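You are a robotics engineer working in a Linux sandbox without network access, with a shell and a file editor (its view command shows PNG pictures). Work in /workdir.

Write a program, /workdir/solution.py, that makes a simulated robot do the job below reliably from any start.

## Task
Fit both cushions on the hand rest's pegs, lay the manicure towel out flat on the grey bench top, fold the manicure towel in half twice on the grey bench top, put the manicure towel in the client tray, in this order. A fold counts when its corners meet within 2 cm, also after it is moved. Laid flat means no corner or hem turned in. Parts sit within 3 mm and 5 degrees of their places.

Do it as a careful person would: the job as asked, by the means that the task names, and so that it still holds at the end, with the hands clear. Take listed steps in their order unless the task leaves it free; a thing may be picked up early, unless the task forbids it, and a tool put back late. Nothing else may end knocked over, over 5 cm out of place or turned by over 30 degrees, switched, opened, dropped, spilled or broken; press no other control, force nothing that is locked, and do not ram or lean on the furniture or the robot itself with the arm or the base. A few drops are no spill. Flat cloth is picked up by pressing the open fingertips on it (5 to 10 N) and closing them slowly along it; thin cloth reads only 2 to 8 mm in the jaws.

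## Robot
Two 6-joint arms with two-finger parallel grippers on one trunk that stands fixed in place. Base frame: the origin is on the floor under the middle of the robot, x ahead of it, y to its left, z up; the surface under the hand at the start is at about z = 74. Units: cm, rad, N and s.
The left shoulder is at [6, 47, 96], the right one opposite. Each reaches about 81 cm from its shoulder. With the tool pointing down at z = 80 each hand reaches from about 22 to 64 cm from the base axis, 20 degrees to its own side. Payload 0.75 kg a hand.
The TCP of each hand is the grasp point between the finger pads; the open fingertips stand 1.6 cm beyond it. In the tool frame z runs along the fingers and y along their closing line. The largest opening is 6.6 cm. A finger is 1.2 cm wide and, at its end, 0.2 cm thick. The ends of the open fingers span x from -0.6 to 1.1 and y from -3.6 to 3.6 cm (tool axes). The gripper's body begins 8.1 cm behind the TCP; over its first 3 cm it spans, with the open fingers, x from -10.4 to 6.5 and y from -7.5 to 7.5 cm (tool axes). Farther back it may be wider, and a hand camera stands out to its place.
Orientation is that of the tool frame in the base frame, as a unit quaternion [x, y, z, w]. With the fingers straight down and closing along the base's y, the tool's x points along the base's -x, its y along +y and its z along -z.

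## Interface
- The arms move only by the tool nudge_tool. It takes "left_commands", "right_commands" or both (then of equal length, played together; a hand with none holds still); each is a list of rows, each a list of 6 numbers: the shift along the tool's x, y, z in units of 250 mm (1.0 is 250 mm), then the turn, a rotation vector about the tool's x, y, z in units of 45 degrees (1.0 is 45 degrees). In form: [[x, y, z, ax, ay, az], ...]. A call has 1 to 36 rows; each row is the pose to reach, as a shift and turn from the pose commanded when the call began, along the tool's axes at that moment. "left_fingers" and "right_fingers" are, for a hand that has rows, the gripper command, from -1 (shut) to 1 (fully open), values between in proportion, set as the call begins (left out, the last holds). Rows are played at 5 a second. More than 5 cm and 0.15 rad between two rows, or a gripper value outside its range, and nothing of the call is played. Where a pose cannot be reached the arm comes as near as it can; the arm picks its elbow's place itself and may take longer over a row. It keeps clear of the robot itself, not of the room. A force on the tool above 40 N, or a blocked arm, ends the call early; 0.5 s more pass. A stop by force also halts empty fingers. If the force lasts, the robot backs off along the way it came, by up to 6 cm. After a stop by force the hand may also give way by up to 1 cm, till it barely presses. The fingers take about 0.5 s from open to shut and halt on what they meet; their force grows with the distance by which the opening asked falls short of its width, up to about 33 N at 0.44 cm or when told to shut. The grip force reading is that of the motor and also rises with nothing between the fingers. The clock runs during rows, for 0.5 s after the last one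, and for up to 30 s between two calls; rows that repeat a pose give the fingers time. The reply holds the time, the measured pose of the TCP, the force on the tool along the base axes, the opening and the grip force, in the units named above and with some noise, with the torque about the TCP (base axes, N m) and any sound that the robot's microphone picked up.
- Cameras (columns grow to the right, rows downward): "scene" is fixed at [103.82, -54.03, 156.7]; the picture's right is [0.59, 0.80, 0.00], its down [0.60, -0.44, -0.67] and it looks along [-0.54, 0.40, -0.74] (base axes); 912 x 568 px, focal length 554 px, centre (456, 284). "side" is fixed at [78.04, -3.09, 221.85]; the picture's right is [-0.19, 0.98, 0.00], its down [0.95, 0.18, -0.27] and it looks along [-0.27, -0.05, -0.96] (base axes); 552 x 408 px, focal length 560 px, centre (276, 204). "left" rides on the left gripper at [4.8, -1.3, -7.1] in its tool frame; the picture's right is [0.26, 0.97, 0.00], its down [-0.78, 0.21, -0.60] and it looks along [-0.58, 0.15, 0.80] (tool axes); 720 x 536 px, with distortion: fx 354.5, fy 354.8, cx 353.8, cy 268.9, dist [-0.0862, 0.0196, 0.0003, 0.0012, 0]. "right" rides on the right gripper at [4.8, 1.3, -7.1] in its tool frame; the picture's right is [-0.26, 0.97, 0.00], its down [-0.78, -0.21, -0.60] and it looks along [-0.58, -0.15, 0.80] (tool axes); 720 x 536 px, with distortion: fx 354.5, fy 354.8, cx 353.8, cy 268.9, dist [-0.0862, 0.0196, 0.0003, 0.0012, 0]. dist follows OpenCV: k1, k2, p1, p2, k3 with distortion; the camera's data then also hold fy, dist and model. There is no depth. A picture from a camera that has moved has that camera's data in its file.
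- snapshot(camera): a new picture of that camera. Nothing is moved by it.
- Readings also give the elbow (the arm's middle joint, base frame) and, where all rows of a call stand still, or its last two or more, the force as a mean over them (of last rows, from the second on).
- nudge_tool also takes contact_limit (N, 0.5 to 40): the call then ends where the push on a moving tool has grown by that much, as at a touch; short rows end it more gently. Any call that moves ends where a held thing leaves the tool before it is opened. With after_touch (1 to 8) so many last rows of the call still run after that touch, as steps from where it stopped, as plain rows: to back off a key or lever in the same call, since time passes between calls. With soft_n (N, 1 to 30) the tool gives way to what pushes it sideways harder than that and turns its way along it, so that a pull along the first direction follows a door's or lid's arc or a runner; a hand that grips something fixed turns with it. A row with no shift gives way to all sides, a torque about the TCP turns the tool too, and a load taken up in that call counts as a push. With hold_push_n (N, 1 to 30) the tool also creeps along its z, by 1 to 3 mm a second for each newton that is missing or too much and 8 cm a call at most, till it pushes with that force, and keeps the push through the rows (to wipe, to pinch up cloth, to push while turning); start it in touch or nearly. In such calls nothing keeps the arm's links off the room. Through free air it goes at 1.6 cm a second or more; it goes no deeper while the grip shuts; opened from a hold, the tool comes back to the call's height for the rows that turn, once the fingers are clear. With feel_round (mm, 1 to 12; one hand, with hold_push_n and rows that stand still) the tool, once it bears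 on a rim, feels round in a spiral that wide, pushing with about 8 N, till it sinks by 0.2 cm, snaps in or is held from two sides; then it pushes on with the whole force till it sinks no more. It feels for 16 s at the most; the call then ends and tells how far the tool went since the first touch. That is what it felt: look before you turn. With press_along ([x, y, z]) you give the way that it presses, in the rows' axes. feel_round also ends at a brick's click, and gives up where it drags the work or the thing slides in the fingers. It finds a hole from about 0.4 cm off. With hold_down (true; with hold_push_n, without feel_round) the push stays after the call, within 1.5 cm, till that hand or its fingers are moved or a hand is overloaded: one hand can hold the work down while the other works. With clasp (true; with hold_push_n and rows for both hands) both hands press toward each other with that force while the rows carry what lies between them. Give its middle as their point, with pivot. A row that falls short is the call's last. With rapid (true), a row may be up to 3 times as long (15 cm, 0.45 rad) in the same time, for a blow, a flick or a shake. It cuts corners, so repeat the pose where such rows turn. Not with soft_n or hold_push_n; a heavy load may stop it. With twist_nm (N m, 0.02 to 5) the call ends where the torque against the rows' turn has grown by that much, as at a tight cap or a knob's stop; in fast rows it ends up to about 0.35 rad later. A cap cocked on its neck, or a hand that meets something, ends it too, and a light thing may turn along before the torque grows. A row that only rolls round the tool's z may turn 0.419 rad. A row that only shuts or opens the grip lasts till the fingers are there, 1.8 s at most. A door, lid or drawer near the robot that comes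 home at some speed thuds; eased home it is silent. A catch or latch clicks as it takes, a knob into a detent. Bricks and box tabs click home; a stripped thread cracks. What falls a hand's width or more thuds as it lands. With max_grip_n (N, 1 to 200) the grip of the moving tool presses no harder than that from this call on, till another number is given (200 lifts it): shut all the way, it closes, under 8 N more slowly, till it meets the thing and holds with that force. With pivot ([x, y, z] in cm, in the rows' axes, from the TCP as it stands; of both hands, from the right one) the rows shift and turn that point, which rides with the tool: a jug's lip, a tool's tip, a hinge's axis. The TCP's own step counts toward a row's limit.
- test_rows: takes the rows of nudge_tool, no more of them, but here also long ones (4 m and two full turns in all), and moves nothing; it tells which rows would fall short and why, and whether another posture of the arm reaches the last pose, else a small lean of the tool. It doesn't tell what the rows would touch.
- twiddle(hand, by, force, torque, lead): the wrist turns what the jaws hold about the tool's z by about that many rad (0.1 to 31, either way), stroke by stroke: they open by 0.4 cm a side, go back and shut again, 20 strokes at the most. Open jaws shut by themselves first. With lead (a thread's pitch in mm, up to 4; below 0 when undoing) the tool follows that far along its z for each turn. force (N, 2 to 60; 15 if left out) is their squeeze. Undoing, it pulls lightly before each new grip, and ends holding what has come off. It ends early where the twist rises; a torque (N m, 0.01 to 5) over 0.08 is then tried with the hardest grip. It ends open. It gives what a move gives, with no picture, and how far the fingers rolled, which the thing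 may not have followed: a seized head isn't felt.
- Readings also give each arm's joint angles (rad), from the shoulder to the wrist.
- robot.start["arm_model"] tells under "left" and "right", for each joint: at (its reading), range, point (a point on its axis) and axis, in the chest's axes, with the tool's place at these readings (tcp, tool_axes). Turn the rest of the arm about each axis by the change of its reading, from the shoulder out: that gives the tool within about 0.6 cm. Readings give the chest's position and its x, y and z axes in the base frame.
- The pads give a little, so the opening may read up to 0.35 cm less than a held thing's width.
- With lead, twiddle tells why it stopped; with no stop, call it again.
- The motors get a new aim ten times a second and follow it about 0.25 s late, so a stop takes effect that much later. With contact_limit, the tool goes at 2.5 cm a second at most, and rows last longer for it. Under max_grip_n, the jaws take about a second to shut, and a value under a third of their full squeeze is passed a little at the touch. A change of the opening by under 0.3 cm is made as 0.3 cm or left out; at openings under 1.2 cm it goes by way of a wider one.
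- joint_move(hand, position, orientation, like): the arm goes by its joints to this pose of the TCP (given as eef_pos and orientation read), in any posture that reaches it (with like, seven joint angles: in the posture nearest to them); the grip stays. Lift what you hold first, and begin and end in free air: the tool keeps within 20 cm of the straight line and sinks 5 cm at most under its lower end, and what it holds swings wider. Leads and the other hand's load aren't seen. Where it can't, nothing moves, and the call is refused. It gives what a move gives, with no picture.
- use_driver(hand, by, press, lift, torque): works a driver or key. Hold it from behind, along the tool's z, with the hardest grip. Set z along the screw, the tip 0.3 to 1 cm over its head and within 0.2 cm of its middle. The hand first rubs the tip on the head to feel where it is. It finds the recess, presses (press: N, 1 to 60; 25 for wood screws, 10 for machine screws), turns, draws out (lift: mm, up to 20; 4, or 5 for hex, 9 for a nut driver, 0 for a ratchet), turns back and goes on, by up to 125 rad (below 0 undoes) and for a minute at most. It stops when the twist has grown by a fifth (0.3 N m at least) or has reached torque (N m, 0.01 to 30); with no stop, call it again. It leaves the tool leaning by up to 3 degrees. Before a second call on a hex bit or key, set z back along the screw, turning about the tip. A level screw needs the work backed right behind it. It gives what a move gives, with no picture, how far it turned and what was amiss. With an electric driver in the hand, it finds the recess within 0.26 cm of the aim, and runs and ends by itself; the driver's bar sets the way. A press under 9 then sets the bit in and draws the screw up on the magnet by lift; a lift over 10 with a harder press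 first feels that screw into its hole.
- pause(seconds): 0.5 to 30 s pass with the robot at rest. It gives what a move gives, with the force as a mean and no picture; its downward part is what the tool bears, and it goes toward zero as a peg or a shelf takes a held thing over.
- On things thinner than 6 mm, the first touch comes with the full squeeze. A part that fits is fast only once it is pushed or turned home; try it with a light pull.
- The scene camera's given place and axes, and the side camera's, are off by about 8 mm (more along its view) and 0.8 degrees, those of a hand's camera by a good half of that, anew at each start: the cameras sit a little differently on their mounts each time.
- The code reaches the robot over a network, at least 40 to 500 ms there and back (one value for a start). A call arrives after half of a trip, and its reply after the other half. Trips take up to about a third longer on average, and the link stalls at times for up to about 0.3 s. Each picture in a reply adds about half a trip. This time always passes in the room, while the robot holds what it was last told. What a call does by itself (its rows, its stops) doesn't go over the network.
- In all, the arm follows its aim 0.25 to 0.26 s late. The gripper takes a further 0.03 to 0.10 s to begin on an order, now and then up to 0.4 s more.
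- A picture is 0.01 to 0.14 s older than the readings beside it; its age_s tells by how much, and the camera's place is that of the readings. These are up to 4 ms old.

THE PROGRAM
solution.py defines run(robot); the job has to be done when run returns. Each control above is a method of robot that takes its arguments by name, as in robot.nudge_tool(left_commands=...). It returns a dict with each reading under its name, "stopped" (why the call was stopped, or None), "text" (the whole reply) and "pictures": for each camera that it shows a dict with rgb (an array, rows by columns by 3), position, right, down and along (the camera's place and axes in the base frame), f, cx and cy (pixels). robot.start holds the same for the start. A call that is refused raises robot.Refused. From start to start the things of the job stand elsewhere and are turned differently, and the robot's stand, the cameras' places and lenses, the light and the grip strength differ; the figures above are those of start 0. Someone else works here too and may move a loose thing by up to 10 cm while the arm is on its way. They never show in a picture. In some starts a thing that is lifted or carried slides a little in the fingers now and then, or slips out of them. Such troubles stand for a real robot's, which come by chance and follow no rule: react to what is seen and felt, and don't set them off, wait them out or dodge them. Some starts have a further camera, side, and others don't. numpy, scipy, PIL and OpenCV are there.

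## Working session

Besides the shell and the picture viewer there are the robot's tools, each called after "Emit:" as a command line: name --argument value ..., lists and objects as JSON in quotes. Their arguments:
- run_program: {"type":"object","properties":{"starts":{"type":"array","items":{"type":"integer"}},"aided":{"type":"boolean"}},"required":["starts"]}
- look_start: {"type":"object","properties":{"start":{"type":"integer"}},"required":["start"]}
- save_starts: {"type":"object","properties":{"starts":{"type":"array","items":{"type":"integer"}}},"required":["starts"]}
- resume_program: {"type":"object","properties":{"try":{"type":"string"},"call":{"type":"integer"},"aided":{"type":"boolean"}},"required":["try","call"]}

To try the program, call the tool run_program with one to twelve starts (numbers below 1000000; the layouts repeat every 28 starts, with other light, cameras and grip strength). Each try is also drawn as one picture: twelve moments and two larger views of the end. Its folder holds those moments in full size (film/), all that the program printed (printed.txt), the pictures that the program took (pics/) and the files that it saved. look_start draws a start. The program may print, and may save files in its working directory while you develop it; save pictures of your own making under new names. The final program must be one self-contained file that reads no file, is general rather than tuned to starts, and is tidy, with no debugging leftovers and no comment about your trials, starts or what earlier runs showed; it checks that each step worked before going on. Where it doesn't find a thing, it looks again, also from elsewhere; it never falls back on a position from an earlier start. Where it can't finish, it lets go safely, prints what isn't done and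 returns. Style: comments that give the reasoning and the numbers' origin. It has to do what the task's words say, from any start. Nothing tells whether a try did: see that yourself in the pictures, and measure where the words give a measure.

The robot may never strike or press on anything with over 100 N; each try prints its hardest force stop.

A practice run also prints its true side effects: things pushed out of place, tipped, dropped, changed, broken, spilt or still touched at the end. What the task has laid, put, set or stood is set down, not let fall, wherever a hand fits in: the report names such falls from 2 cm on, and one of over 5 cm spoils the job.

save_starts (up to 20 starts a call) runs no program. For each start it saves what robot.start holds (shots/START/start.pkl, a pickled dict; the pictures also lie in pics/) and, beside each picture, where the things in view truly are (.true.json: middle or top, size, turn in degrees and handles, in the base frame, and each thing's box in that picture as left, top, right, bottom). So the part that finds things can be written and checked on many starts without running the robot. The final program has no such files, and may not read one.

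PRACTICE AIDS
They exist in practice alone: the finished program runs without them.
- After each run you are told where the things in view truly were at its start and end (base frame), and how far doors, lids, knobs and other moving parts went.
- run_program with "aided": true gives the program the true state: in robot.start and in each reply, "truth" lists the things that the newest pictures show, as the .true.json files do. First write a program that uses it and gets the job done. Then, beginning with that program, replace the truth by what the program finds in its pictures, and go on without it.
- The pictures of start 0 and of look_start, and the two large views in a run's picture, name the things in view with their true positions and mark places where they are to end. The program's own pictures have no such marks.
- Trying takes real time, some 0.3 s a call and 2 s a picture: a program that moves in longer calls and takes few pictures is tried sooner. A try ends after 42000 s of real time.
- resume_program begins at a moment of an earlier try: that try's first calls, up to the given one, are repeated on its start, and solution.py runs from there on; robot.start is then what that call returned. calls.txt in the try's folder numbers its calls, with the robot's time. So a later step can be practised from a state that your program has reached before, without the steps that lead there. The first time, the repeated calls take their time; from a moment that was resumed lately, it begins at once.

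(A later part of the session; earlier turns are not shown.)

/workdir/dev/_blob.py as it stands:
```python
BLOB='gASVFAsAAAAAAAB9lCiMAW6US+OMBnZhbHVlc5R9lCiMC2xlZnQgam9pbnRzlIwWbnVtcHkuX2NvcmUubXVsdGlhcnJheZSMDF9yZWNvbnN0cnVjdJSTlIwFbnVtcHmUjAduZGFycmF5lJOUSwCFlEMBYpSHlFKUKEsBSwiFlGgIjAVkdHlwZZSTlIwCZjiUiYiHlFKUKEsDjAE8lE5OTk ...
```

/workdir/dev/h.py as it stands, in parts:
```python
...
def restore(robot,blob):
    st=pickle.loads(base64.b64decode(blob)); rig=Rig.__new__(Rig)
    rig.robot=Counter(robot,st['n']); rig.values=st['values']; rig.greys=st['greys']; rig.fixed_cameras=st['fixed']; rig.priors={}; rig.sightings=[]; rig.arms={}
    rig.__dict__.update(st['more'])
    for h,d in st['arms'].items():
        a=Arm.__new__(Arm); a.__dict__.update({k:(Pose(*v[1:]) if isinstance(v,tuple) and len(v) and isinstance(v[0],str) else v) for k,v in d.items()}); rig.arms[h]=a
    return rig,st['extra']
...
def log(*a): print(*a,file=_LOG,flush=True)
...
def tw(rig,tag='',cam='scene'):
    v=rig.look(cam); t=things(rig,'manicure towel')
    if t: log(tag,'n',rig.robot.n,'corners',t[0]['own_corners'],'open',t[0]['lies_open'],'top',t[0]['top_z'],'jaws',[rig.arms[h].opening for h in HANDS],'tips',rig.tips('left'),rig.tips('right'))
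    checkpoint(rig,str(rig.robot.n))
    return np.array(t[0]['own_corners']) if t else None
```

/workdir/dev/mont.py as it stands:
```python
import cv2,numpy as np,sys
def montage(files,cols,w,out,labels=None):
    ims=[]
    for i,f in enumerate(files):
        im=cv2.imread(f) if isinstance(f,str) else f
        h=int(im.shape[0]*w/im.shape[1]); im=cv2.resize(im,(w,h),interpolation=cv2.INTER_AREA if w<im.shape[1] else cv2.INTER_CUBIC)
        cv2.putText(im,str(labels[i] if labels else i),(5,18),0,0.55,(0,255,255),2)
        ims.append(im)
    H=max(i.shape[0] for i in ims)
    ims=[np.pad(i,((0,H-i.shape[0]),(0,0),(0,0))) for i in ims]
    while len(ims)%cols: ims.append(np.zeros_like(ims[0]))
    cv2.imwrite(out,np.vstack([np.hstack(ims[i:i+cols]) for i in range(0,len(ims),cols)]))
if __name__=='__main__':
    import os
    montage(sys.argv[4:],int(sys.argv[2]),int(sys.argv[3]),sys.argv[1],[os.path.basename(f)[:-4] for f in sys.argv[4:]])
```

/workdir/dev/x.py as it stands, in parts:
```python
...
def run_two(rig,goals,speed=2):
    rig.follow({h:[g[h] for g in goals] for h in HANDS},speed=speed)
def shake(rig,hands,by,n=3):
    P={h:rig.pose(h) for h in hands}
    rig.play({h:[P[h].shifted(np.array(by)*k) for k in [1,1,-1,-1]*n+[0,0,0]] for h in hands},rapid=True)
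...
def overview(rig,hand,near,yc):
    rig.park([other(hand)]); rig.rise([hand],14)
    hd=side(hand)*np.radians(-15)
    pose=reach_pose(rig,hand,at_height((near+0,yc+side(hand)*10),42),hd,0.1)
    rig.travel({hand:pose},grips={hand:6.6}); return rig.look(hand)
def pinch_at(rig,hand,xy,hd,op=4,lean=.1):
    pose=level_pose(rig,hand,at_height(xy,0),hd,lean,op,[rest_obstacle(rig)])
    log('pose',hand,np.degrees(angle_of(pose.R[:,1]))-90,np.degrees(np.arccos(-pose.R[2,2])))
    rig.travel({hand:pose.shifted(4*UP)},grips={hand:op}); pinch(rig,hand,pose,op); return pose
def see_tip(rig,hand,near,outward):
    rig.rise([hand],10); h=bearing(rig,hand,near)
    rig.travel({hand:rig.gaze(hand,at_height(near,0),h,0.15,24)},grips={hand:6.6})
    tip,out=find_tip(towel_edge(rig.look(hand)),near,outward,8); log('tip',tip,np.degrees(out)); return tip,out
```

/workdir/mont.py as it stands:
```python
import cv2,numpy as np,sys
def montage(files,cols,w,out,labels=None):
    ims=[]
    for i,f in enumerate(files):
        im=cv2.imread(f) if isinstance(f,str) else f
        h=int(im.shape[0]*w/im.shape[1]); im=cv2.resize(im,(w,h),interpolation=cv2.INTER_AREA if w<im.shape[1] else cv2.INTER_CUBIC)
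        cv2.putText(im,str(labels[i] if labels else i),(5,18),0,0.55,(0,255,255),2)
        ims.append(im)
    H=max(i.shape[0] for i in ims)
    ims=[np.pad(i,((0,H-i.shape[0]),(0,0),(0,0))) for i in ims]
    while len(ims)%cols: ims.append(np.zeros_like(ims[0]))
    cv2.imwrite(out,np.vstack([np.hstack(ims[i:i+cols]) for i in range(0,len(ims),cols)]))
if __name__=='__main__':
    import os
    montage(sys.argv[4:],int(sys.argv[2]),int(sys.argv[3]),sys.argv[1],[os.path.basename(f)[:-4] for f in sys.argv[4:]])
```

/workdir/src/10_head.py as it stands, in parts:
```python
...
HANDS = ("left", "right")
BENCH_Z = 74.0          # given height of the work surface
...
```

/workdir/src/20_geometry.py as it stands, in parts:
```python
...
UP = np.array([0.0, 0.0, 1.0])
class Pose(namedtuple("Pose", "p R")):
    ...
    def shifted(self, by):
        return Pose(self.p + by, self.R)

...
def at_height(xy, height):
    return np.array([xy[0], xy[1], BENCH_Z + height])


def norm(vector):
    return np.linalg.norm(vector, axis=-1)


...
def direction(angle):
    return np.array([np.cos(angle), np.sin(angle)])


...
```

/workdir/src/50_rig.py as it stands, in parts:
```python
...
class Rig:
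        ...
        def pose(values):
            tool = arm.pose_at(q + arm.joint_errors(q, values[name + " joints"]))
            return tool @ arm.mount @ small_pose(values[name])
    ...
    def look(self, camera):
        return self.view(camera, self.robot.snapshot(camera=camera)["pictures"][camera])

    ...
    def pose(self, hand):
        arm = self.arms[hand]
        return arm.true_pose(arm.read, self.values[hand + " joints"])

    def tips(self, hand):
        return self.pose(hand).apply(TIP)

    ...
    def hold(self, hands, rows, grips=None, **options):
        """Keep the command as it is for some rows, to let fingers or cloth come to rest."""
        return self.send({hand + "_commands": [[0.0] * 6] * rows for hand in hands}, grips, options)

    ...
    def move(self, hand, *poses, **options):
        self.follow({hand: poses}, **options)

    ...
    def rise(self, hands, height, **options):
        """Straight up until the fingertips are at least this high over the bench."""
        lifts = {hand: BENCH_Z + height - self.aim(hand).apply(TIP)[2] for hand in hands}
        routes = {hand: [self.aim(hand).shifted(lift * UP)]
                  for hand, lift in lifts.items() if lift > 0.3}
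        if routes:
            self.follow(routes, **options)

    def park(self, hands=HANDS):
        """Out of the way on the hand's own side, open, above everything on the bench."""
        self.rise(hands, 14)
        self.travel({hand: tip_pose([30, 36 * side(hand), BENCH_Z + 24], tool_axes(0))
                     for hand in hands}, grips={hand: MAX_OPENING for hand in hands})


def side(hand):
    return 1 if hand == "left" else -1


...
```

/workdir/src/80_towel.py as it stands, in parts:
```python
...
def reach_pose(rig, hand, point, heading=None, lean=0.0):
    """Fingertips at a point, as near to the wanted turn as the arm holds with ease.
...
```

```bash
cd /workdir && cat src/75_room.py src/80_towel.py; for f in dev/h.py dev/x.py dev/t1.py dev/t2.py dev/t3.py dev/t4.py dev/ld.py b.sh r.sh m.sh; do echo "#### $f"; cat $f; done
```

```text
# ---------------------------------------------------------------- the tray and the free space

def rectangle(half, count):
    """Points along the four sides of a rectangle, short of its corners, and their outward normals."""
    normals = np.array([[1.0, 0], [0, 1], [-1, 0], [0, -1]])[:, None]
    along = np.linspace(-0.8, 0.8, count)[:, None] * normals[..., ::-1]
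    return (normals + along) * half, normals + 0 * along


def placed(place, points):
    """Points of a thing's own plan, put where it stands."""
    return points @ about_z(place[2])[:2, :2].T + place[:2]


def unplaced(place, points):
    return (points - place[:2]) @ about_z(place[2])[:2, :2]


def light_at(view, points, height):
    """The log brightness at places over the bench; nan where they are hidden or out of view."""
    heights = np.full(points.shape[:-1] + (1,), BENCH_Z + height)
    pixels, seen = view.pixels(np.concatenate([points, heights], -1))
    light = sample(view.brightness, pixels)
    return np.where(seen & (light > DARK), np.log(light + 1), np.nan)


def spot_tray(view):
    """The place where a rectangle of the tray's size is brighter inside on all sides, or None."""
    low, high = SEARCH_AREA[0] - 20, SEARCH_AREA[1] + 20
    xs, ys = np.arange(low[0], high[0], 0.5), np.arange(low[1], high[1], 0.5)
    light = light_at(view, grid(xs, ys).reshape(len(xs), len(ys), 2), TRAY_RIM / 2)
    middles = grid(*[np.arange(a, b) for a, b in zip(*SEARCH_AREA)])
    rim, outward = rectangle(TRAY_HALF, 7)
    best = (0.3, None)  # the tray's inside is some 40 % brighter than the bench
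    for yaw in np.radians(np.arange(0, 180, 6)):
        cells = [2 * (middles[:, None, None] + placed([0, 0, yaw], rim + by * outward) - low) + 0.5
                 for by in (-2.2, 1.5)]
        inside, outside = (light[tuple(np.moveaxis(c.astype(int), -1, 0))] for c in cells)
        sides = np.nan_to_num(np.clip(inside - outside, -0.4, 0.4)).mean(-1)
        scores = sides.mean(-1) + sides.min(-1)
        if scores.max() > best[0]:
            best = (scores.max(), np.r_[middles[scores.argmax()], yaw])
    return best[1]


def measure_tray(view, place):
    """The tray's place by its rim, seen from over it; None if the rim is not near `place`."""
    rim, outward = (a.reshape(-1, 2) for a in rectangle(TRAY_HALF, 25))
    values = {"tray": np.array(place)}
    for reach in (3.0, 1.2, 0.8):
        steps = np.arange(-reach, reach, 0.1)
        points = placed(values["tray"], rim[:, None] + steps[:, None] * outward[:, None])
        light = light_at(view, points, TRAY_RIM)
        fall = np.nan_to_num(light[:, :-4] - light[:, 4:])
        edge = points[np.arange(len(rim)), fall.argmax(1) + 2][fall.max(1) > 0.15]
        if len(edge) < 35:
            return None

        def misfit(values, scale):
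            return box_distance(unplaced(values["tray"], edge), TRAY_HALF)
        robust_fit([(["tray"], misfit)], values, {"tray": (place, PLACE_PRIOR)}, (reach / 2, 0.2))
    log("tray", values["tray"], len(edge), np.percentile(np.abs(misfit(values, 1)), [50, 75]))  # DEBUG
    return values["tray"] if np.median(np.abs(misfit(values, 1))) < 0.4 else None


def find_tray(rig):
    """Spot the tray, then measure it with the right hand's camera."""
    for view in views_from_anywhere(rig):
        place = spot_tray(view)
        if place is None:
            continue
        middle = at_height(place, 0)
        rig.rise(["right"], 14)
        poses = (rig.gaze("right", middle + np.r_[ahead * direction(heading), 0], heading, lean, 40)
                 for ahead, lean in ((8, -0.25), (8, -0.1), (4, 0.05), (0, 0.2))
                 for heading in [bearing(rig, "right", middle)])
        pose = max(poses, key=lambda pose: min(rig.arms["right"].ease(pose), 0.5) - (pose.p[0] < 22))
        rig.travel({"right": pose}, grips={"right": MAX_OPENING})
        close = rig.look("right")
        for guess in (spot_tray(close), place):
            measured = None if guess is None else measure_tray(close, guess)
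            if measured is not None:
                return measured
    raise Failed("the tray is not to be seen")


def find_bench_edge(rig):
    """x of the bench's near edge: where the floor, or the robot, gives way to plain grey."""
    xs, ys = np.arange(8, 50, 0.25), np.arange(-30, 31, 2)
    for view in views_from_anywhere(rig):
        pixels, seen = view.pixels(grid(xs, ys, [BENCH_Z]))
        red, blue, light = (sample(a, pixels) for a in (view.red, view.blue, view.brightness))
        grey = seen & (np.abs(red) < 0.06) & (np.abs(blue) < 0.09) & (light > DARK)
        grey &= light > 0.65 * np.median(light[grey]) if grey.any() else False
        grey, seen = (a.reshape(len(xs), len(ys)) for a in (grey, seen))
        step = np.where(grey, 1, -1.0 * seen).mean(1)
        rise = np.correlate(step, np.repeat([-1, 1], 12) / 24, "valid")
        if rise.max() > 0.35:
            return xs[rise.argmax() + 12]
    raise Failed("the bench's edge is not to be seen")


def slide_tray(rig, tray, by):
    """Take the tray by the middle of its left wall and slide it to the right."""
    rim, outward = (a[:, 1] for a in rectangle(TRAY_HALF, 3))
    wall = np.argmax(placed([0, 0, tray[2]], outward)[:, 1])
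    across = angle_of(placed([0, 0, tray[2]], outward[wall]))
    point = at_height(placed(tray, rim[wall] - 0.3 * outward[wall]), TRAY_FLOOR + 0.7)
    pose = level_pose(rig, "right", point, across - np.pi / 2, 0.0)
    rig.travel({"right": pose.shifted(5 * UP)}, grips={"right": 4.5})
    rig.settle("right", pose.shifted(2 * UP), 0.25)
    rig.move("right", pose, speed=1.0)
    rig.grip("right", 0, max_grip_n=15)
    rig.move("right", pose.shifted([0, -by, 0]), speed=0.8)
    rig.grip("right", 4.5)
    rig.rise(["right"], 14)


# ---------------------------------------------------------------- handling cloth

PRESS = 6.0         # N on the open fingertips; the task gives 5 to 10
CLOTH_IN_JAWS = 0.08    # shut on nothing the jaws read about 0, on one layer 0.16


def reach_pose(rig, hand, point, heading=None, lean=0.0):
    """Fingertips at a point, as near to the wanted turn as the arm holds with ease.

    Where the arm needs more reach, the tool leans away from its shoulder.
    """
    arm, outward = rig.arms[hand], bearing(rig, hand, point)
    wanted = tool_axes(outward if heading is None else heading, lean)
    poses = [tip_pose(point, about_z(outward) @ about_y(-tilt) @ about_z(-outward) @ wanted)
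             for tilt in np.radians(np.arange(0, 90, 3))]
    return next((pose for pose in poses if arm.ease(pose) > 0.6), max(poses, key=arm.ease))


def level_pose(rig, hand, point, heading, lean=0.1, opening=4.0, obstacles=(), period=np.pi):
    """Fingertips at a point with the closing line level, turned as near as may be to a heading."""
    arm, outward = rig.arms[hand], bearing(rig, hand, point)
    best = (-np.inf, None)
    for turn in np.radians(np.arange(-110, 111, 5)):
        off = abs(wrap(outward + turn - heading, period))
        for tilt in np.radians(np.arange(-20, 56, 5)):
            score = -1.2 * off - abs(tilt - lean) - 0.1 * abs(turn)
            if score < best[0]:
                continue
            pose = tip_pose(point, tool_axes(outward + turn, tilt))
            ease = min(arm.ease(pose), arm.ease(pose.shifted(4 * UP)))
            score -= 2 * max(0.7 - ease, 0) + 9 * (ease < 0)
            if score > best[0]:
                score -= 1.5 * max(1.0 - clearance(pose, opening, obstacles), 0)
                best = max(best, (score, pose), key=lambda option: option[0])
    if arm.ease(best[1]) < 0:
        raise Failed("the towel is out of reach")
    return best[1]


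def pinch(rig, hand, pose, opening):
    """Press the open fingertips on the cloth where a pose puts them, and shut them slowly."""
    rig.settle(hand, pose.shifted(1.5 * UP), 0.25)
    rig.move(hand, pose.shifted(0.1 * UP), speed=0.6)
    press = {"hold_push_n": PRESS, "press_along": (pose.R.T @ -UP).tolist()}
    rig.hold([hand], 6, **press)
    log("  pressed", rig.tips(hand) - pose.apply(TIP), rig.arms[hand].force)  # DEBUG
    rig.hold([hand], 8, {hand: 0}, max_grip_n=33, **press)
    log("  shut", rig.tips(hand) - pose.apply(TIP), rig.arms[hand].force, rig.arms[hand].opening)  # DEBUG
    # The push leaves the command under the bench, so this lift mostly takes that back.
    rig.move(hand, rig.pose(hand).shifted(3 * UP), speed=1.0)
    log("  up", rig.tips(hand) - pose.apply(TIP), rig.arms[hand].opening)  # DEBUG


def towel_edge(view, height=0.2):
    """True edge points of the towel in a view, as places on the bench."""
    outlines = [view.outline("towel", contour) for contour, _, area in blobs(view, "towel", height)
                if area > 2]
    return view.on_plane(np.concatenate([np.zeros((0, 2))] + [p[true] for p, true in outlines]), height)


def find_tip(points, near, outward, within):
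    """The outline's farthest point in a direction near a place, and the way that it points."""
    points = points[norm(points - near) < within]
    if len(points) < 20:
        raise Failed("the towel's tip is not where it should be")
    tip = points[np.argmax(points @ direction(outward))]
    flanks = points[np.abs(norm(points - tip) - 3.5) < 1.0] - tip
    if len(flanks) < 2:
        return tip, outward
    turns = wrap(np.arctan2(-flanks[:, 1], -flanks[:, 0]) - outward)
    return tip, outward + (turns.min() + turns.max()) / 2


#### dev/h.py
# dev harness
import pickle,time,base64,traceback
np.set_printoptions(precision=2,suppress=True,linewidth=200)
class Counter:
    def __init__(s,robot,n=0,start=None):
        s.r=robot; s.n=n; s.start=start or robot.start; s.Refused=robot.Refused; s.last=robot.start; s.truth={}; s.log=[]
    def __getattr__(s,k):
        f=getattr(s.r,k)
        def g(**a):
            s.n+=1; r=f(**a); s.last=r
            if r.get('stopped') and not a.get('feel_round'): print(f'   [{s.n}] STOP',r['stopped'])
            for key in r:
                if 'out of reach' in key: print(f'   [{s.n}]',key)
            for l in r['text'].splitlines():
                if 'sound' in l or 'heard' in l: print(f'   [{s.n}]',l)
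            for t in r.get('truth',[]) or []: s.truth[t['name'] if 'name' in t else str(t)[:20]]=t
            return r
        return g
_look=Rig.look
LOOKS=[]
def _look2(self,camera):
    v=_look(self,camera)
    LOOKS.append(dict(n=self.robot.n,camera=camera,pose=tuple(v.pose),given=tuple(v.given),grey=v.grey,truth=self.robot.last.get('truth'),hands={h:tuple(self.pose(h)) for h in HANDS},opening={h:self.arms[h].opening for h in HANDS}))
    pickle.dump(LOOKS,open('looks.pkl','wb'))
    return v
Rig.look=_look2
def checkpoint(rig,name,**extra):
    n=rig.robot.n
    st=dict(n=n,values=rig.values,greys=rig.greys,fixed=rig.fixed_cameras,extra=extra,
      more={k:v for k,v in rig.__dict__.items() if k not in ('robot','arms','fixed_cameras','priors','sightings','greys','values','first_views')},
      arms={h:{k:(('P',)+tuple(v) if isinstance(v,Pose) else v) for k,v in a.__dict__.items()} for h,a in rig.arms.items()})
    pickle.dump(st,open(f'cp_{name}.pkl','wb')); name.isdigit() or log(f'== checkpoint {name} call {n}')
def restore(robot,blob):
    st=pickle.loads(base64.b64decode(blob)); rig=Rig.__new__(Rig)
    rig.robot=Counter(robot,st['n']); rig.values=st['values']; rig.greys=st['greys']; rig.fixed_cameras=st['fixed']; rig.priors={}; rig.sightings=[]; rig.arms={}
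    rig.__dict__.update(st['more'])
    for h,d in st['arms'].items():
        a=Arm.__new__(Arm); a.__dict__.update({k:(Pose(*v[1:]) if isinstance(v,tuple) and len(v) and isinstance(v[0],str) else v) for k,v in d.items()}); rig.arms[h]=a
    return rig,st['extra']
def show_cal(rig):
    for k,v in rig.values.items(): log(k,np.degrees(v) if 'joints' in k else (np.r_[v[:3],np.degrees(v[3:])] if len(v)==6 else np.r_[v[:2],np.degrees(v[2])]))
    log('res',np.array([np.median(abs(f(rig.values,1))) for _,f in rig.sightings]))
_LOG=open('log.txt','w')
def log(*a): print(*a,file=_LOG,flush=True)
def things(rig,name): return [t for t in (rig.robot.last.get('truth') or []) if t['name']==name]

def guarded(f):
    def g(robot):
        try: f(robot)
        except Exception as e: log(traceback.format_exc()); print('EXC',repr(e))
    return g
def tw(rig,tag='',cam='scene'):
    v=rig.look(cam); t=things(rig,'manicure towel')
    if t: log(tag,'n',rig.robot.n,'corners',t[0]['own_corners'],'open',t[0]['lies_open'],'top',t[0]['top_z'],'jaws',[rig.arms[h].opening for h in HANDS],'tips',rig.tips('left'),rig.tips('right'))
    checkpoint(rig,str(rig.robot.n))
    return np.array(t[0]['own_corners']) if t else None
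#### dev/x.py
def grab_tip(rig,hand,near,outward,depth=1.4,op=3.5,hd=None):
    rig.rise([hand],10)
    h=bearing(rig,hand,near)
    rig.travel({hand:rig.gaze(hand,at_height(near,0),h,0.1,24)},grips={hand:6.6})
    tip,out=find_tip(towel_edge(rig.look(hand)),near,outward,8)
    log('tip',tip,np.degrees(out))
    pose=level_pose(rig,hand,at_height(tip-depth*direction(out),0),out if hd is None else hd,0.1,op,[rest_obstacle(rig)])
    log('pose',np.degrees(angle_of(pose.R[:,1]))-90,np.degrees(np.arccos(-pose.R[2,2])))
    rig.travel({hand:pose.shifted(4*UP)},grips={hand:op})
    pinch(rig,hand,pose,op); rig.look(hand)
    return tip
def run_two(rig,goals,speed=2):
    rig.follow({h:[g[h] for g in goals] for h in HANDS},speed=speed)
def shake(rig,hands,by,n=3):
    P={h:rig.pose(h) for h in hands}
    rig.play({h:[P[h].shifted(np.array(by)*k) for k in [1,1,-1,-1]*n+[0,0,0]] for h in hands},rapid=True)
def both(rig,x,yc,h,d,hd=None,lean=.2): return {k:reach_pose(rig,k,at_height((x,yc+side(k)*d/2),h),hd,lean) for k in HANDS}
def overview(rig,hand,near,yc):
    rig.park([other(hand)]); rig.rise([hand],14)
    hd=side(hand)*np.radians(-15)
    pose=reach_pose(rig,hand,at_height((near+0,yc+side(hand)*10),42),hd,0.1)
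    rig.travel({hand:pose},grips={hand:6.6}); return rig.look(hand)
def pinch_at(rig,hand,xy,hd,op=4,lean=.1):
    pose=level_pose(rig,hand,at_height(xy,0),hd,lean,op,[rest_obstacle(rig)])
    log('pose',hand,np.degrees(angle_of(pose.R[:,1]))-90,np.degrees(np.arccos(-pose.R[2,2])))
    rig.travel({hand:pose.shifted(4*UP)},grips={hand:op}); pinch(rig,hand,pose,op); return pose
def see_tip(rig,hand,near,outward):
    rig.rise([hand],10); h=bearing(rig,hand,near)
    rig.travel({hand:rig.gaze(hand,at_height(near,0),h,0.15,24)},grips={hand:6.6})
    tip,out=find_tip(towel_edge(rig.look(hand)),near,outward,8); log('tip',tip,np.degrees(out)); return tip,out
#### dev/t1.py
@guarded
def run(robot):
    rig=Rig(Counter(robot))
    calibrate(rig); show_cal(rig); checkpoint(rig,'cal')
    fit_cushions(rig)
    rig.park(); checkpoint(rig,'cush')
#### dev/t2.py
def grab_tip(rig,hand,near,outward):
    rig.rise([hand],10)
    h=bearing(rig,hand,near)
    rig.travel({hand:rig.gaze(hand,at_height(near,0),h,0.1,26)},grips={hand:6.6})
    tip,out=find_tip(towel_edge(rig.look(hand)),near,outward,15)
    log('tip',tip,np.degrees(out))
    hd=h+wrap(out-h,np.pi)
    pose=reach_pose(rig,hand,at_height(tip-2.2*direction(out),0),hd,0.15)
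    rig.travel({hand:pose.shifted(5*UP)},grips={hand:4.5}); rig.look(hand)
    pinch(rig,hand,pose,4.5); rig.look(hand)
    return tip
def trail(rig,hand,a,b):
    rig.rise([hand],14)
    rig.travel({hand:reach_pose(rig,hand,at_height(a,48))}); rig.hold([hand],5); tw(rig,'hang')
    rig.move(hand,*[reach_pose(rig,hand,at_height(a+(b-a)*s,48-46*s)) for s in np.linspace(0,1,8)[1:]],speed=2.5)
    return tw(rig,'trailed')
@guarded
def run(robot):
    rig,_=restore(robot,BLOB); x0=29
    c=tw(rig,'start'); mid=np.array(things(rig,'manicure towel')[0]['centre'][:2])
    pose=reach_pose(rig,'left',at_height(mid,0.5))
    rig.travel({'left':pose.shifted(10*UP)})
    rig.move('left',pose,speed=1.0); log('in heap',rig.tips('left'),rig.arms['left'].force)
    rig.grip('left',0,max_grip_n=33); log('jaws',rig.arms['left'].opening)
    a,b=np.array([x0+11,-12.]),np.array([x0+11,36.])
    for k in range(3):
        trail(rig,'left',a,b)
        pts=towel_edge(rig.look('scene')); tip=pts[np.argmin(pts[:,1])]; d=norm(tip-rig.tips('left')[:2]); log('d',d,tip)
        if d>39: break
        rig.grip('left',4); rig.rise(['left'],10)
        grab_tip(rig,'left',tip,-np.pi/2)
    grab_tip(rig,'right',tip,-np.pi/2); tw(rig,'both')
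    checkpoint(rig,'diag')
    d=norm((rig.tips('left')-rig.tips('right'))[:2]); log('span',d); yc=-3
    def both(x,h,d): return {hd:reach_pose(rig,hd,at_height((x,yc+side(hd)*d/2),h),lean=0.2) for hd in HANDS}
    rig.rise(HANDS,26,speed=2); rig.travel(both(x0+26,26,d),speed=2); rig.hold(HANDS,5); tw(rig,'M hang')
    st=[both(x0+26-22*s,22-20*s,d) for s in np.linspace(0,1,5)]
    rig.follow({h:[p[h] for p in st] for h in HANDS},speed=2); tw(rig,'M laid'); rig.look('side')
    checkpoint(rig,'M')
#### dev/t3.py
@guarded
def run(robot):
    rig,_=restore(robot,BLOB); x0=29.7; yc=-5; d=35
    B=lambda x,h,d,hd=None,lean=.1: both(rig,x,yc,h,d,hd,lean)
    run_two(rig,[B(45,36,d)]); shake(rig,HANDS,[4,0,0],4); tw(rig,'shaken')
    run_two(rig,[B(x0-4,30,d)]); rig.hold(HANDS,3); run_two(rig,[B(x0-3,25,d),B(x0+7,22,d),B(x0+20,9,d),B(x0+18,3,d)],3.2); tw(rig,'laid')
    rig.hold(HANDS,3,{h:4 for h in HANDS}); rig.rise(HANDS,14,speed=1.5); rig.park(); c=tw(rig,'free')
    log('edge',find_bench_edge(rig)); tray=find_tray(rig); slide_tray(rig,tray,3.5); find_tray(rig); rig.park(); c=tw(rig,'slid')
    yc=-5.5
    k=np.argsort(c[:,0])[:2]; k=k[np.argsort(-c[k,1])]
    R={}
    for h,i in zip(HANDS,k):
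        tip,out=see_tip(rig,h,c[i,:2]+[.7,0],side(h)*.75*np.pi)
        R[h]=pinch_at(rig,h,tip-2*direction(out),out).R
    tw(rig,'near corners'); log('span',norm(rig.tips('left')-rig.tips('right')))
    B=lambda x,hh: {h:reach_pose(rig,h,at_height((x,yc+side(h)*d/2),hh),-side(h)*np.pi/4,.1) for h in HANDS}
    rig.rise(HANDS,15,speed=2); run_two(rig,[B(45,36)]); shake(rig,HANDS,[3,0,0],2); tw(rig,'sheet')
    n=x0+4
    run_two(rig,[B(n+34,30)]); rig.hold(HANDS,3); run_two(rig,[B(n+33,27),B(n+22,23),B(n+1,1.5)],3.2); run_two(rig,[B(n,.3)],1); tw(rig,'laid')
    rig.hold(HANDS,4,{h:4 for h in HANDS}); tw(rig,'open'); rig.rise(HANDS,10,speed=1.5); overview(rig,'left',n-1.5,yc); overview(rig,'right',n-1.5,yc); rig.park(); tw(rig,'free')
#### dev/t4.py
@guarded
def run(robot):
    rig,_=restore(robot,BLOB); x0=29.7; yc=-5; d=35
    B=lambda x,h,d,hd=None,lean=.1: both(rig,x,yc,h,d,hd,lean)
    run_two(rig,[B(45,38,d)]); shake(rig,HANDS,[0,0,5],4); tw(rig,'vertical')
    shake(rig,HANDS,[6.5,0,0],4); tw(rig,'big x')
    run_two(rig,[B(45,42,18)]); shake(rig,HANDS,[0,0,5],4); run_two(rig,[B(45,38,d)]); tw(rig,'slack vertical')
    run_two(rig,[B(45,42,18)]); shake(rig,HANDS,[6,0,0],4); run_two(rig,[B(45,38,d)]); tw(rig,'slack x')
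#### dev/ld.py
import sys,pickle,glob,json,os,time
for _f in sorted(glob.glob('/workdir/src/[1-9]*.py')): exec(compile(open(_f).read(),_f,'exec'))
np.set_printoptions(precision=2,suppress=True,linewidth=200)
from mont import montage
def load(f):
    p=json.load(open(f[:-4]+'.json')); p['rgb']=cv2.imread(f)[...,::-1].copy(); return p
def start(s): return pickle.load(open(f'/workdir/shots/{s}/start.pkl','rb'))
def truth(s):
    T=[]
    for f in glob.glob(f'/workdir/shots/{s}/pics/*.true.json'):
        for t in json.load(open(f))['things']:
            t.pop('box',None)
            if t not in T: T.append(t)
    return T
def bgr(v,g=1): return np.clip(v.rgb*g,0,255).astype(np.uint8)[...,::-1].copy()
def dots(im,u,c,r=1):
    for x in np.atleast_2d(u): 
        if np.all(abs(x)<1e4): cv2.circle(im,tuple(np.round(x).astype(int)),r,c,-1)

def load_run(run,cp='cal'):
    st=pickle.load(open(f'{run}/cp_{cp}.pkl','rb')); rig=Rig.__new__(Rig)
    rig.values=st['values']; rig.greys=st['greys']; rig.fixed_cameras=st['fixed']; rig.priors={}; rig.sightings=[]; rig.arms={}
    rig.__dict__.update(st['more'])
    for h,d in st['arms'].items():
        a=Arm.__new__(Arm); a.__dict__.update({k:(Pose(*v[1:]) if isinstance(v,tuple) and len(v) and isinstance(v[0],str) else v) for k,v in d.items()}); rig.arms[h]=a
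    L=pickle.load(open(f'{run}/looks.pkl','rb'))
    fs=sorted((f for f in glob.glob(f'{run}/pics/*.png') if '/000_' not in f),key=lambda f:int(os.path.basename(f).split('_')[0]))
    for l,f in zip(L,fs[-len(L):]): l['file']=f
    return rig,L
def log(*a): pass
def draw(im,view,shape,pose,c):
    for part in shape:
        h=cv2.convexHull((lambda l:(l[:,:2]/np.maximum(l[:,2:],.5)))((view.pose.inverse()@pose).apply(part)).astype(np.float32))[:,0]
        h=np.concatenate([np.linspace(a,b,12) for a,b in zip(h,np.roll(h,-1,0))])
        u=view.distort(h)*view.focal+view.centre
        cv2.polylines(im,[np.round(u*8).astype(np.int32)],True,c,1,cv2.LINE_AA,3)
#### b.sh
#!/bin/bash
cd /workdir; cat src/[1-9]*.py "$@" > solution.py; python3 -m py_compile solution.py
#### r.sh
#!/bin/bash
# r.sh RUN CHECKPOINT devfile : build a resume program
cd /workdir; echo "BLOB='$(base64 -w0 runs/$1/cp_$2.pkl)'" > dev/_blob.py; ./b.sh dev/h.py dev/_blob.py "${@:3}"
python3 -c "
import pickle; print('call',pickle.load(open('runs/$1/cp_$2.pkl','rb'))['n'])"
#### m.sh
#!/bin/bash
# m.sh RUN cols width [first] [last] : montage of a run's pictures
cd /workdir; F=$(ls runs/$1/pics/*.png | grep -v '/000_' | sort -V | sed -n "${4:-1},${5:-40}p"); python3 mont.py v/a.png $2 $3 $F
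```

```bash
cd /workdir && ls runs | tail -12 && ls runs/019*/ runs/019*/pics && cat runs/019*/log.txt | head -60; cat shots/0/pics/000_scene.true.json | head -c 3000
```

```text
011_start7
012_start0
012_start7
013_start20
013_start5
013_start7
014_start5
015_start5
016_start5
017_start5
018_start5
019_start5
runs/019_start5/:
calls.txt
cp_230.pkl
cp_232.pkl
cp_236.pkl
cp_240.pkl
film
film.png
log.txt
looks.pkl
pics
printed.txt
solution.py

runs/019_start5/pics:
271_scene.json
271_scene.png
274_scene.json
274_scene.png
276_scene.json
276_scene.png
280_scene.json
280_scene.png
284_scene.json
284_scene.png
vertical n 230 corners [[41.0, 12.6, 89.4], [44.1, -0.5, 99.7], [42.8, -22.4, 112.2], [45.6, 12.5, 111.0]] open 0.14 top 114.1 jaws [0.22, 0.31] tips [ 44.8   12.59 111.74] [ 44.94 -21.63 112.09]
big x n 232 corners [[46.1, 13.1, 89.0], [50.2, -0.4, 99.1], [48.5, -22.5, 111.1], [51.5, 12.3, 110.6]] open 0.15 top 113.0 jaws [0.22, 0.31] tips [ 50.4   12.53 111.26] [ 50.63 -21.75 111.02]
slack vertical n 236 corners [[41.5, 13.9, 89.9], [44.5, -0.6, 100.3], [42.6, -22.6, 112.3], [45.7, 11.8, 111.5]] open 0.15 top 113.6 jaws [0.22, 0.26] tips [ 44.9   11.92 112.33] [ 44.68 -21.88 112.22]
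slack x n 240 corners [[40.9, 13.8, 89.0], [44.1, 0.0, 100.2], [42.3, -22.3, 111.7], [45.2, 12.2, 110.7]] open 0.15 top 112.8 jaws [0.22, 0.26] tips [ 44.33  12.28 111.59] [ 44.36 -21.53 111.6 ]
{"time_s": 0.0, "things": [{"name": "cushion", "centre": [41.9, 29.2, 75.8], "size": [8.6, 5.2, 3.6], "yaw": 138.0, "tilt": 0, "foot_top_z": [74.0, 77.6], "box": [570, 183, 597, 218]}, {"name": "cushion", "centre": [49.0, 9.1, 75.8], "size": [8.6, 5.2, 3.6], "yaw": -28.0, "tilt": 0, "foot_top_z": [74.0, 77.6], "box": [523, 235, 557, 276]}, {"name": "manicure towel", "centre": [46.2, -9.8, 76.1], "corners": [[36.1, -8.7, 74.1], [50.0, -21.0, 75.4], [55.9, -17.2, 75.4], [46.3, 0.5, 75.4]], "top_z": 82.4, "own_corners": [[46.4, -2.0, 74.1], [36.1, -8.7, 74.1], [50.8, -13.9, 74.4], [48.3, -3.2, 77.5]], "lies_open": 0.23, "box": [419, 248, 499, 345]}, {"name": "grey bench top", "top": [63.0, -10.0, 74.0], "size": [128.0, 58.0], "yaw": -90.0}, {"name": "tray", "top": [50.3, -44.0, 74.4], "size": [21.4, 27.4], "yaw": -98.0}, {"name": "hand rest", "centre": [59.0, 24.5, 77.1], "size": [18.0, 6.4, 6.2], "yaw": -90.0, "tilt": 0, "foot_top_z": [74.0, 80.2], "box": [585, 214, 672, 284]}, {"name": "client tray", "centre": [50.3, -44.0, 75.1], "size": [22.0, 28.0, 2.2], "yaw": -98.0, "tilt": 0, "foot_top_z": [74.0, 76.2], "box": [222, 314, 403, 502]}]}
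```

View /workdir/start0/pics/000_scene.png

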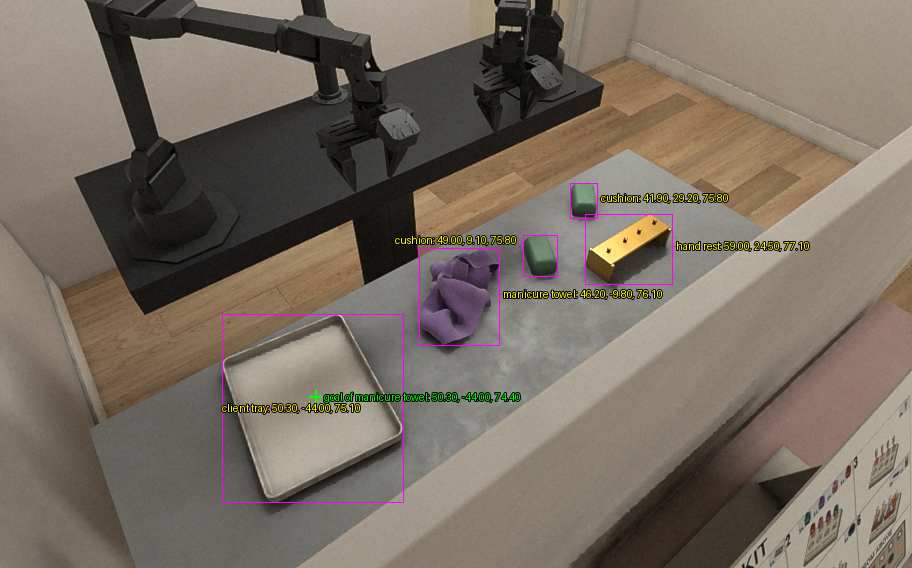

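```bash
cd /workdir && ls runs/017_start5/pics runs/018_start5/pics; cat runs/017_start5/log.txt; cat runs/018_start5/log.txt; ./m.sh 017_start5 4 480
```

```text
runs/017_start5/pics:
242_scene.json
242_scene.png
246_scene.json
246_scene.png
247_side.json
247_side.png
250_scene.json
250_scene.png
253_left.json
253_left.png
260_left.json
260_left.png
261_scene.json
261_scene.png
266_scene.json
266_scene.png
270_scene.json
270_scene.png
272_scene.json
272_scene.png
276_scene.json
276_scene.png
277_side.json
277_side.png

runs/018_start5/pics:
270_scene.json
270_scene.png
273_scene.json
273_scene.png
277_scene.json
277_scene.png
282_scene.json
282_scene.png
283_scene.json
283_scene.png
284_scene.json
284_scene.png
286_right.json
286_right.png
294_scene.json
294_scene.png
296_right.json
296_right.png
298_scene.json
298_scene.png
300_left.json
300_left.png
310_right.json
310_right.png
319_scene.json
319_scene.png
323_scene.json
323_scene.png
328_scene.json
328_scene.png
330_scene.json
330_scene.png
336_left.json
336_left.png
339_right.json
339_right.png
341_scene.json
341_scene.png
M laid n 207 corners [[34.0, 16.8, 76.6], [54.1, -11.7, 74.1], [31.9, -24.9, 76.1], [54.0, 5.8, 74.2]] open 0.57 top 76.9 jaws [0.15, 0.24] tips [33.75 17.63 75.72] [ 33.82 -23.81  76.07]
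left free n 211 corners [[32.5, 20.4, 76.6], [54.1, -11.8, 74.1], [31.9, -24.9, 76.1], [54.0, 5.8, 74.2]] open 0.57 top 76.9 jaws [4.05, 0.24] tips [33.52 17.8  83.62] [ 33.78 -23.78  76.03]
tip [54.72  5.55] 9.508725987186532
pose -11.789831324228814 40.000000000000014
  pressed [ 0.23 -0.24  0.75] [-7.4  7.1 10. ]
  shut [ 0.17 -0.46  0.73] [-7.   6.8  9.8] 0.22
  up [-0.26 -0.21  2.13] 0.22
adjacent n 222 corners [[34.7, 20.7, 76.7], [54.1, -12.0, 74.1], [31.7, -24.9, 76.2], [53.0, 5.8, 75.6]] open 0.53 top 76.9 jaws [0.22, 0.24] tips [52.49  5.01 76.13] [ 33.71 -23.76  75.97]
span 34.35228804661522
sheet n 227 corners [[53.7, 15.0, 85.4], [59.8, 0.8, 96.7], [56.1, -18.8, 107.4], [59.1, 14.3, 107.6]] open 0.17 top 109.5 jaws [0.22, 0.26] tips [ 58.57  13.68 108.36] [ 58.55 -19.41 108.1 ]
laid n 231 corners [[51.2, 14.6, 74.1], [45.8, 0.8, 74.1], [32.4, -19.1, 74.9], [34.8, 15.6, 75.1]] open 0.36 top 79.1 jaws [0.22, 0.46] tips [34.41 14.44 75.91] [ 34.46 -19.82  75.67]
open n 233 corners [[50.9, 15.0, 74.1], [44.9, 2.2, 74.1], [33.6, -18.8, 74.1], [35.0, 16.7, 74.6]] open 0.39 top 78.8 jaws [4.0, 4.05] tips [34.38 15.7  75.23] [ 34.15 -19.33  75.69]
free n 237 corners [[50.9, 15.0, 74.1], [44.6, 2.3, 74.1], [35.1, -19.8, 74.1], [35.0, 16.7, 74.6]] open 0.42 top 77.1 jaws [6.6, 6.6] tips [30.2  35.77 98.26] [ 29.9  -35.87  98.25]
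shaken n 230 corners [[36.8, 12.3, 88.1], [44.4, -0.6, 97.8], [42.8, -22.4, 110.4], [45.6, 12.5, 108.9]] open 0.18 top 111.9 jaws [0.22, 0.31] tips [ 44.8   12.51 109.77] [ 44.94 -21.67 110.17]
laid n 234 corners [[33.2, 11.2, 76.8], [45.0, -3.2, 74.1], [46.0, -23.4, 77.2], [48.3, 12.4, 76.5]] open 0.26 top 79.5 jaws [0.22, 0.24] tips [47.61 12.06 77.5 ] [ 47.73 -22.87  77.48]
free n 239 corners [[33.0, 12.2, 76.8], [44.9, -2.0, 74.4], [48.9, -21.0, 74.1], [48.4, 15.7, 74.1]] open 0.33 top 77.9 jaws [6.6, 6.6] tips [30.   35.83 98.61] [ 30.13 -35.94  98.45]
edge 29.25
tray [ 44.21 -34.88   1.61] 95 [0.02 0.08]
tray [ 43.88 -38.08   1.59] 93 [0.01 0.01]
slid n 255 corners [[33.0, 12.2, 76.8], [44.9, -2.0, 74.4], [48.9, -21.0, 74.1], [48.4, 15.7, 74.1]] open 0.33 top 77.9 jaws [6.6, 6.6] tips [30.12 36.02 97.73] [ 30.29 -36.11  98.43]
tip [35.57 12.06] 140.76369091182502
pose left -39.32186620238732 4.999999999999992
  pressed [-0.12  0.06  0.38] [-6.6  7.6 10.2]
  shut [-0.05 -0.02  0.37] [-5.8  6.3 10.2] 0.26
  up [-0.2   0.21  2.48] 0.26
tip [47.61 -6.75] -63.20436565937536
pose right -264.0792233538565 25.000000000000004
  pressed [0.19 0.31 0.98] [-12.2  -9.2  10.6]
  shut [0.26 0.31 0.97] [-10.7  -9.8  10.6] 0.0
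  up [-0.24 -0.21  2.07] 0.0
near corners n 275 corners [[32.8, 12.7, 78.0], [43.3, -1.5, 74.2], [45.5, -21.4, 74.1], [49.0, 15.4, 74.1]] open 0.33 top 78.6 jaws [0.26, 0.0] tips [37.17 10.83 76.96] [46.46 -5.18 76.07]
span 18.526760594382868
sheet n 279 corners [[40.9, 13.6, 111.0], [51.1, 16.0, 79.2], [46.2, 1.9, 74.1], [48.5, 16.4, 89.0]] open 0.11 top 112.0 jaws [0.26, 0.0] tips [ 44.91  11.99 110.32] [ 44.93 -23.45 110.69]
laid n 284 corners [[29.9, 13.9, 75.7], [65.0, 14.1, 74.1], [50.8, 2.5, 74.9], [54.0, 11.6, 74.3]] open 0.28 top 79.9 jaws [0.24, 0.0] tips [33.84 12.   74.46] [ 33.68 -22.92  74.32]
open n 286 corners [[29.0, 12.1, 75.4], [64.9, 14.1, 74.1], [50.8, 2.5, 74.9], [54.1, 11.6, 74.3]] open 0.29 top 79.9 jaws [3.96, 4.0] tips [33.88 11.99 74.45] [ 33.73 -22.96  74.32]
free n 297 corners [[28.8, 12.3, 75.3], [64.9, 14.1, 74.1], [50.8, 2.5, 74.9], [54.0, 11.6, 74.3]] open 0.29 top 79.9 jaws [6.56, 6.6] tips [30.   35.99 97.75] [ 30.06 -35.64  98.34]
```

View /workdir/v/a.png

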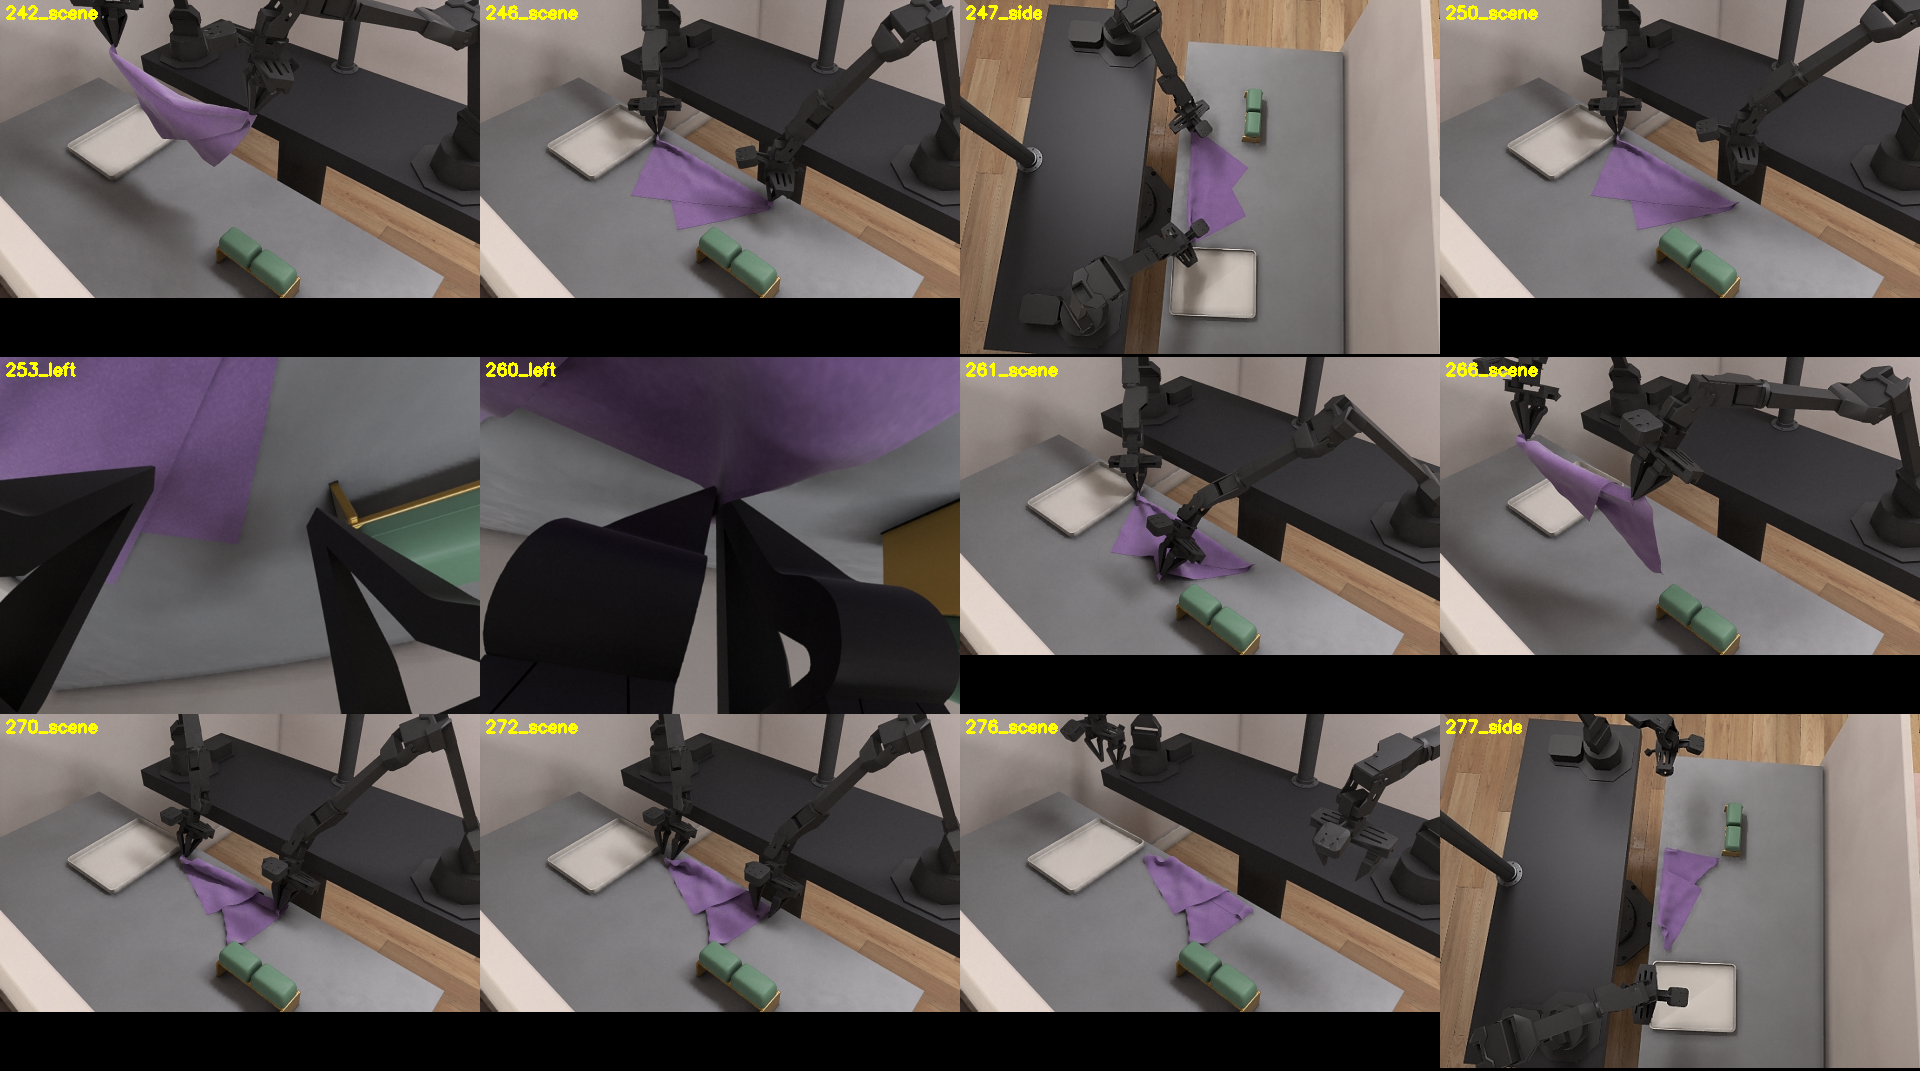

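```bash
cd /workdir && cat >> dev/x.py <<'EOF'
OFF=np.array([.7,.25])
def unpinch(rig,hands,op=4.5,press=5):
    for h in hands:
        p=rig.pose(h); low=p.shifted((BENCH_Z+0.3-rig.tips(h)[2])*UP)
        rig.move(h,low,speed=.6)
        pr={"hold_push_n":press,"press_along":(p.R.T@-UP).tolist()}
        rig.hold([h],5,**pr)
        rig.hold([h],6,{h:op},**pr)
        log(' unpinch',h,rig.tips(h),rig.arms[h].opening,rig.arms[h].force)
        rig.move(h,rig.pose(h).shifted(4*UP),speed=1.0)
EOF
cat > dev/t5.py <<'EOF'
@guarded
def run(robot):
    rig,_=restore(robot,BLOB); x0=29.7; yc=-5.5
    unpinch(rig,['right']); rig.rise(['right'],14); c=tw(rig,'right free')
    tip,out=see_tip(rig,'right',c[1,:2]+OFF,0)
    pinch_at(rig,'right',tip-1.6*direction(out),out,3.5); tw(rig,'adjacent')
    d=norm(rig.tips('left')-rig.tips('right')); log('span',d); d=34.5
    B=lambda x,hh: {h:reach_pose(rig,h,at_height((x,yc+side(h)*d/2),hh),-side(h)*np.pi/4,.1) for h in HANDS}
    rig.rise(HANDS,15,speed=2); run_two(rig,[B(45,36)]); tw(rig,'sheet'); shake(rig,HANDS,[3,0,0],2); tw(rig,'shaken')
    n=x0+4
    run_two(rig,[B(n+30,30)]); rig.hold(HANDS,3); run_two(rig,[B(n+29,27),B(n+20,23),B(n+1,1.5)],3.2); run_two(rig,[B(n,.5)],1); tw(rig,'laid')
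    unpinch(rig,HANDS); rig.rise(HANDS,10,speed=1.5); overview(rig,'left',n-1.5,yc); overview(rig,'right',n-1.5,yc); rig.park(); tw(rig,'free'); rig.look('side')
EOF
./r.sh 017_start5 207 dev/x.py dev/t5.py
```

```text
call 207
```

Emit:
resume_program --try "017_start5" --call 207 --aided true

```text
start 5: the program ran to its end; ended at 380 s after 46 calls; force stops 0; side effects: none; picture: runs/020_start5/film.png
truly, at the start (base frame, cm): cushion middle [39.5, 39.2, 75.8], turned 127.0 degrees; cushion middle [43.4, 11.7, 75.8], turned -27.0 degrees; manicure towel middle [51.1, -9.8, 76.1], its own corners [[51.1, 1.2, 74.1], [40.4, -8.0, 74.5], [57.4, -20.4, 74.1], [57.5, -4.6, 75.6]], 27% lying open; grey bench top top [58.0, -10.0, 74.0], turned -90.0 degrees; tray top [44.2, -34.8, 74.4], turned -88.0 degrees; hand rest middle [54.0, 24.5, 77.1], turned -90.0 degrees; client tray middle [44.2, -34.8, 75.1], turned -88.0 degrees
truly, at the end (base frame, cm): cushion middle [54.2, 28.9, 80.8], turned -90.0 degrees; cushion middle [54.2, 20.0, 80.8], turned -90.0 degrees; manicure towel middle [46.1, 10.1, 75.5], its own corners [[33.6, 11.7, 74.6], [50.6, 14.9, 74.1], [34.3, -4.4, 74.1], [56.4, 15.4, 74.1]], 24% lying open; grey bench top top [58.0, -10.0, 74.0], turned -90.0 degrees; tray top [45.5, -36.4, 74.4], turned -86.0 degrees; client tray middle [45.5, -36.4, 75.1], turned -86.0 degrees; hand rest middle [54.2, 24.5, 77.1], turned -90.0 degrees
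```

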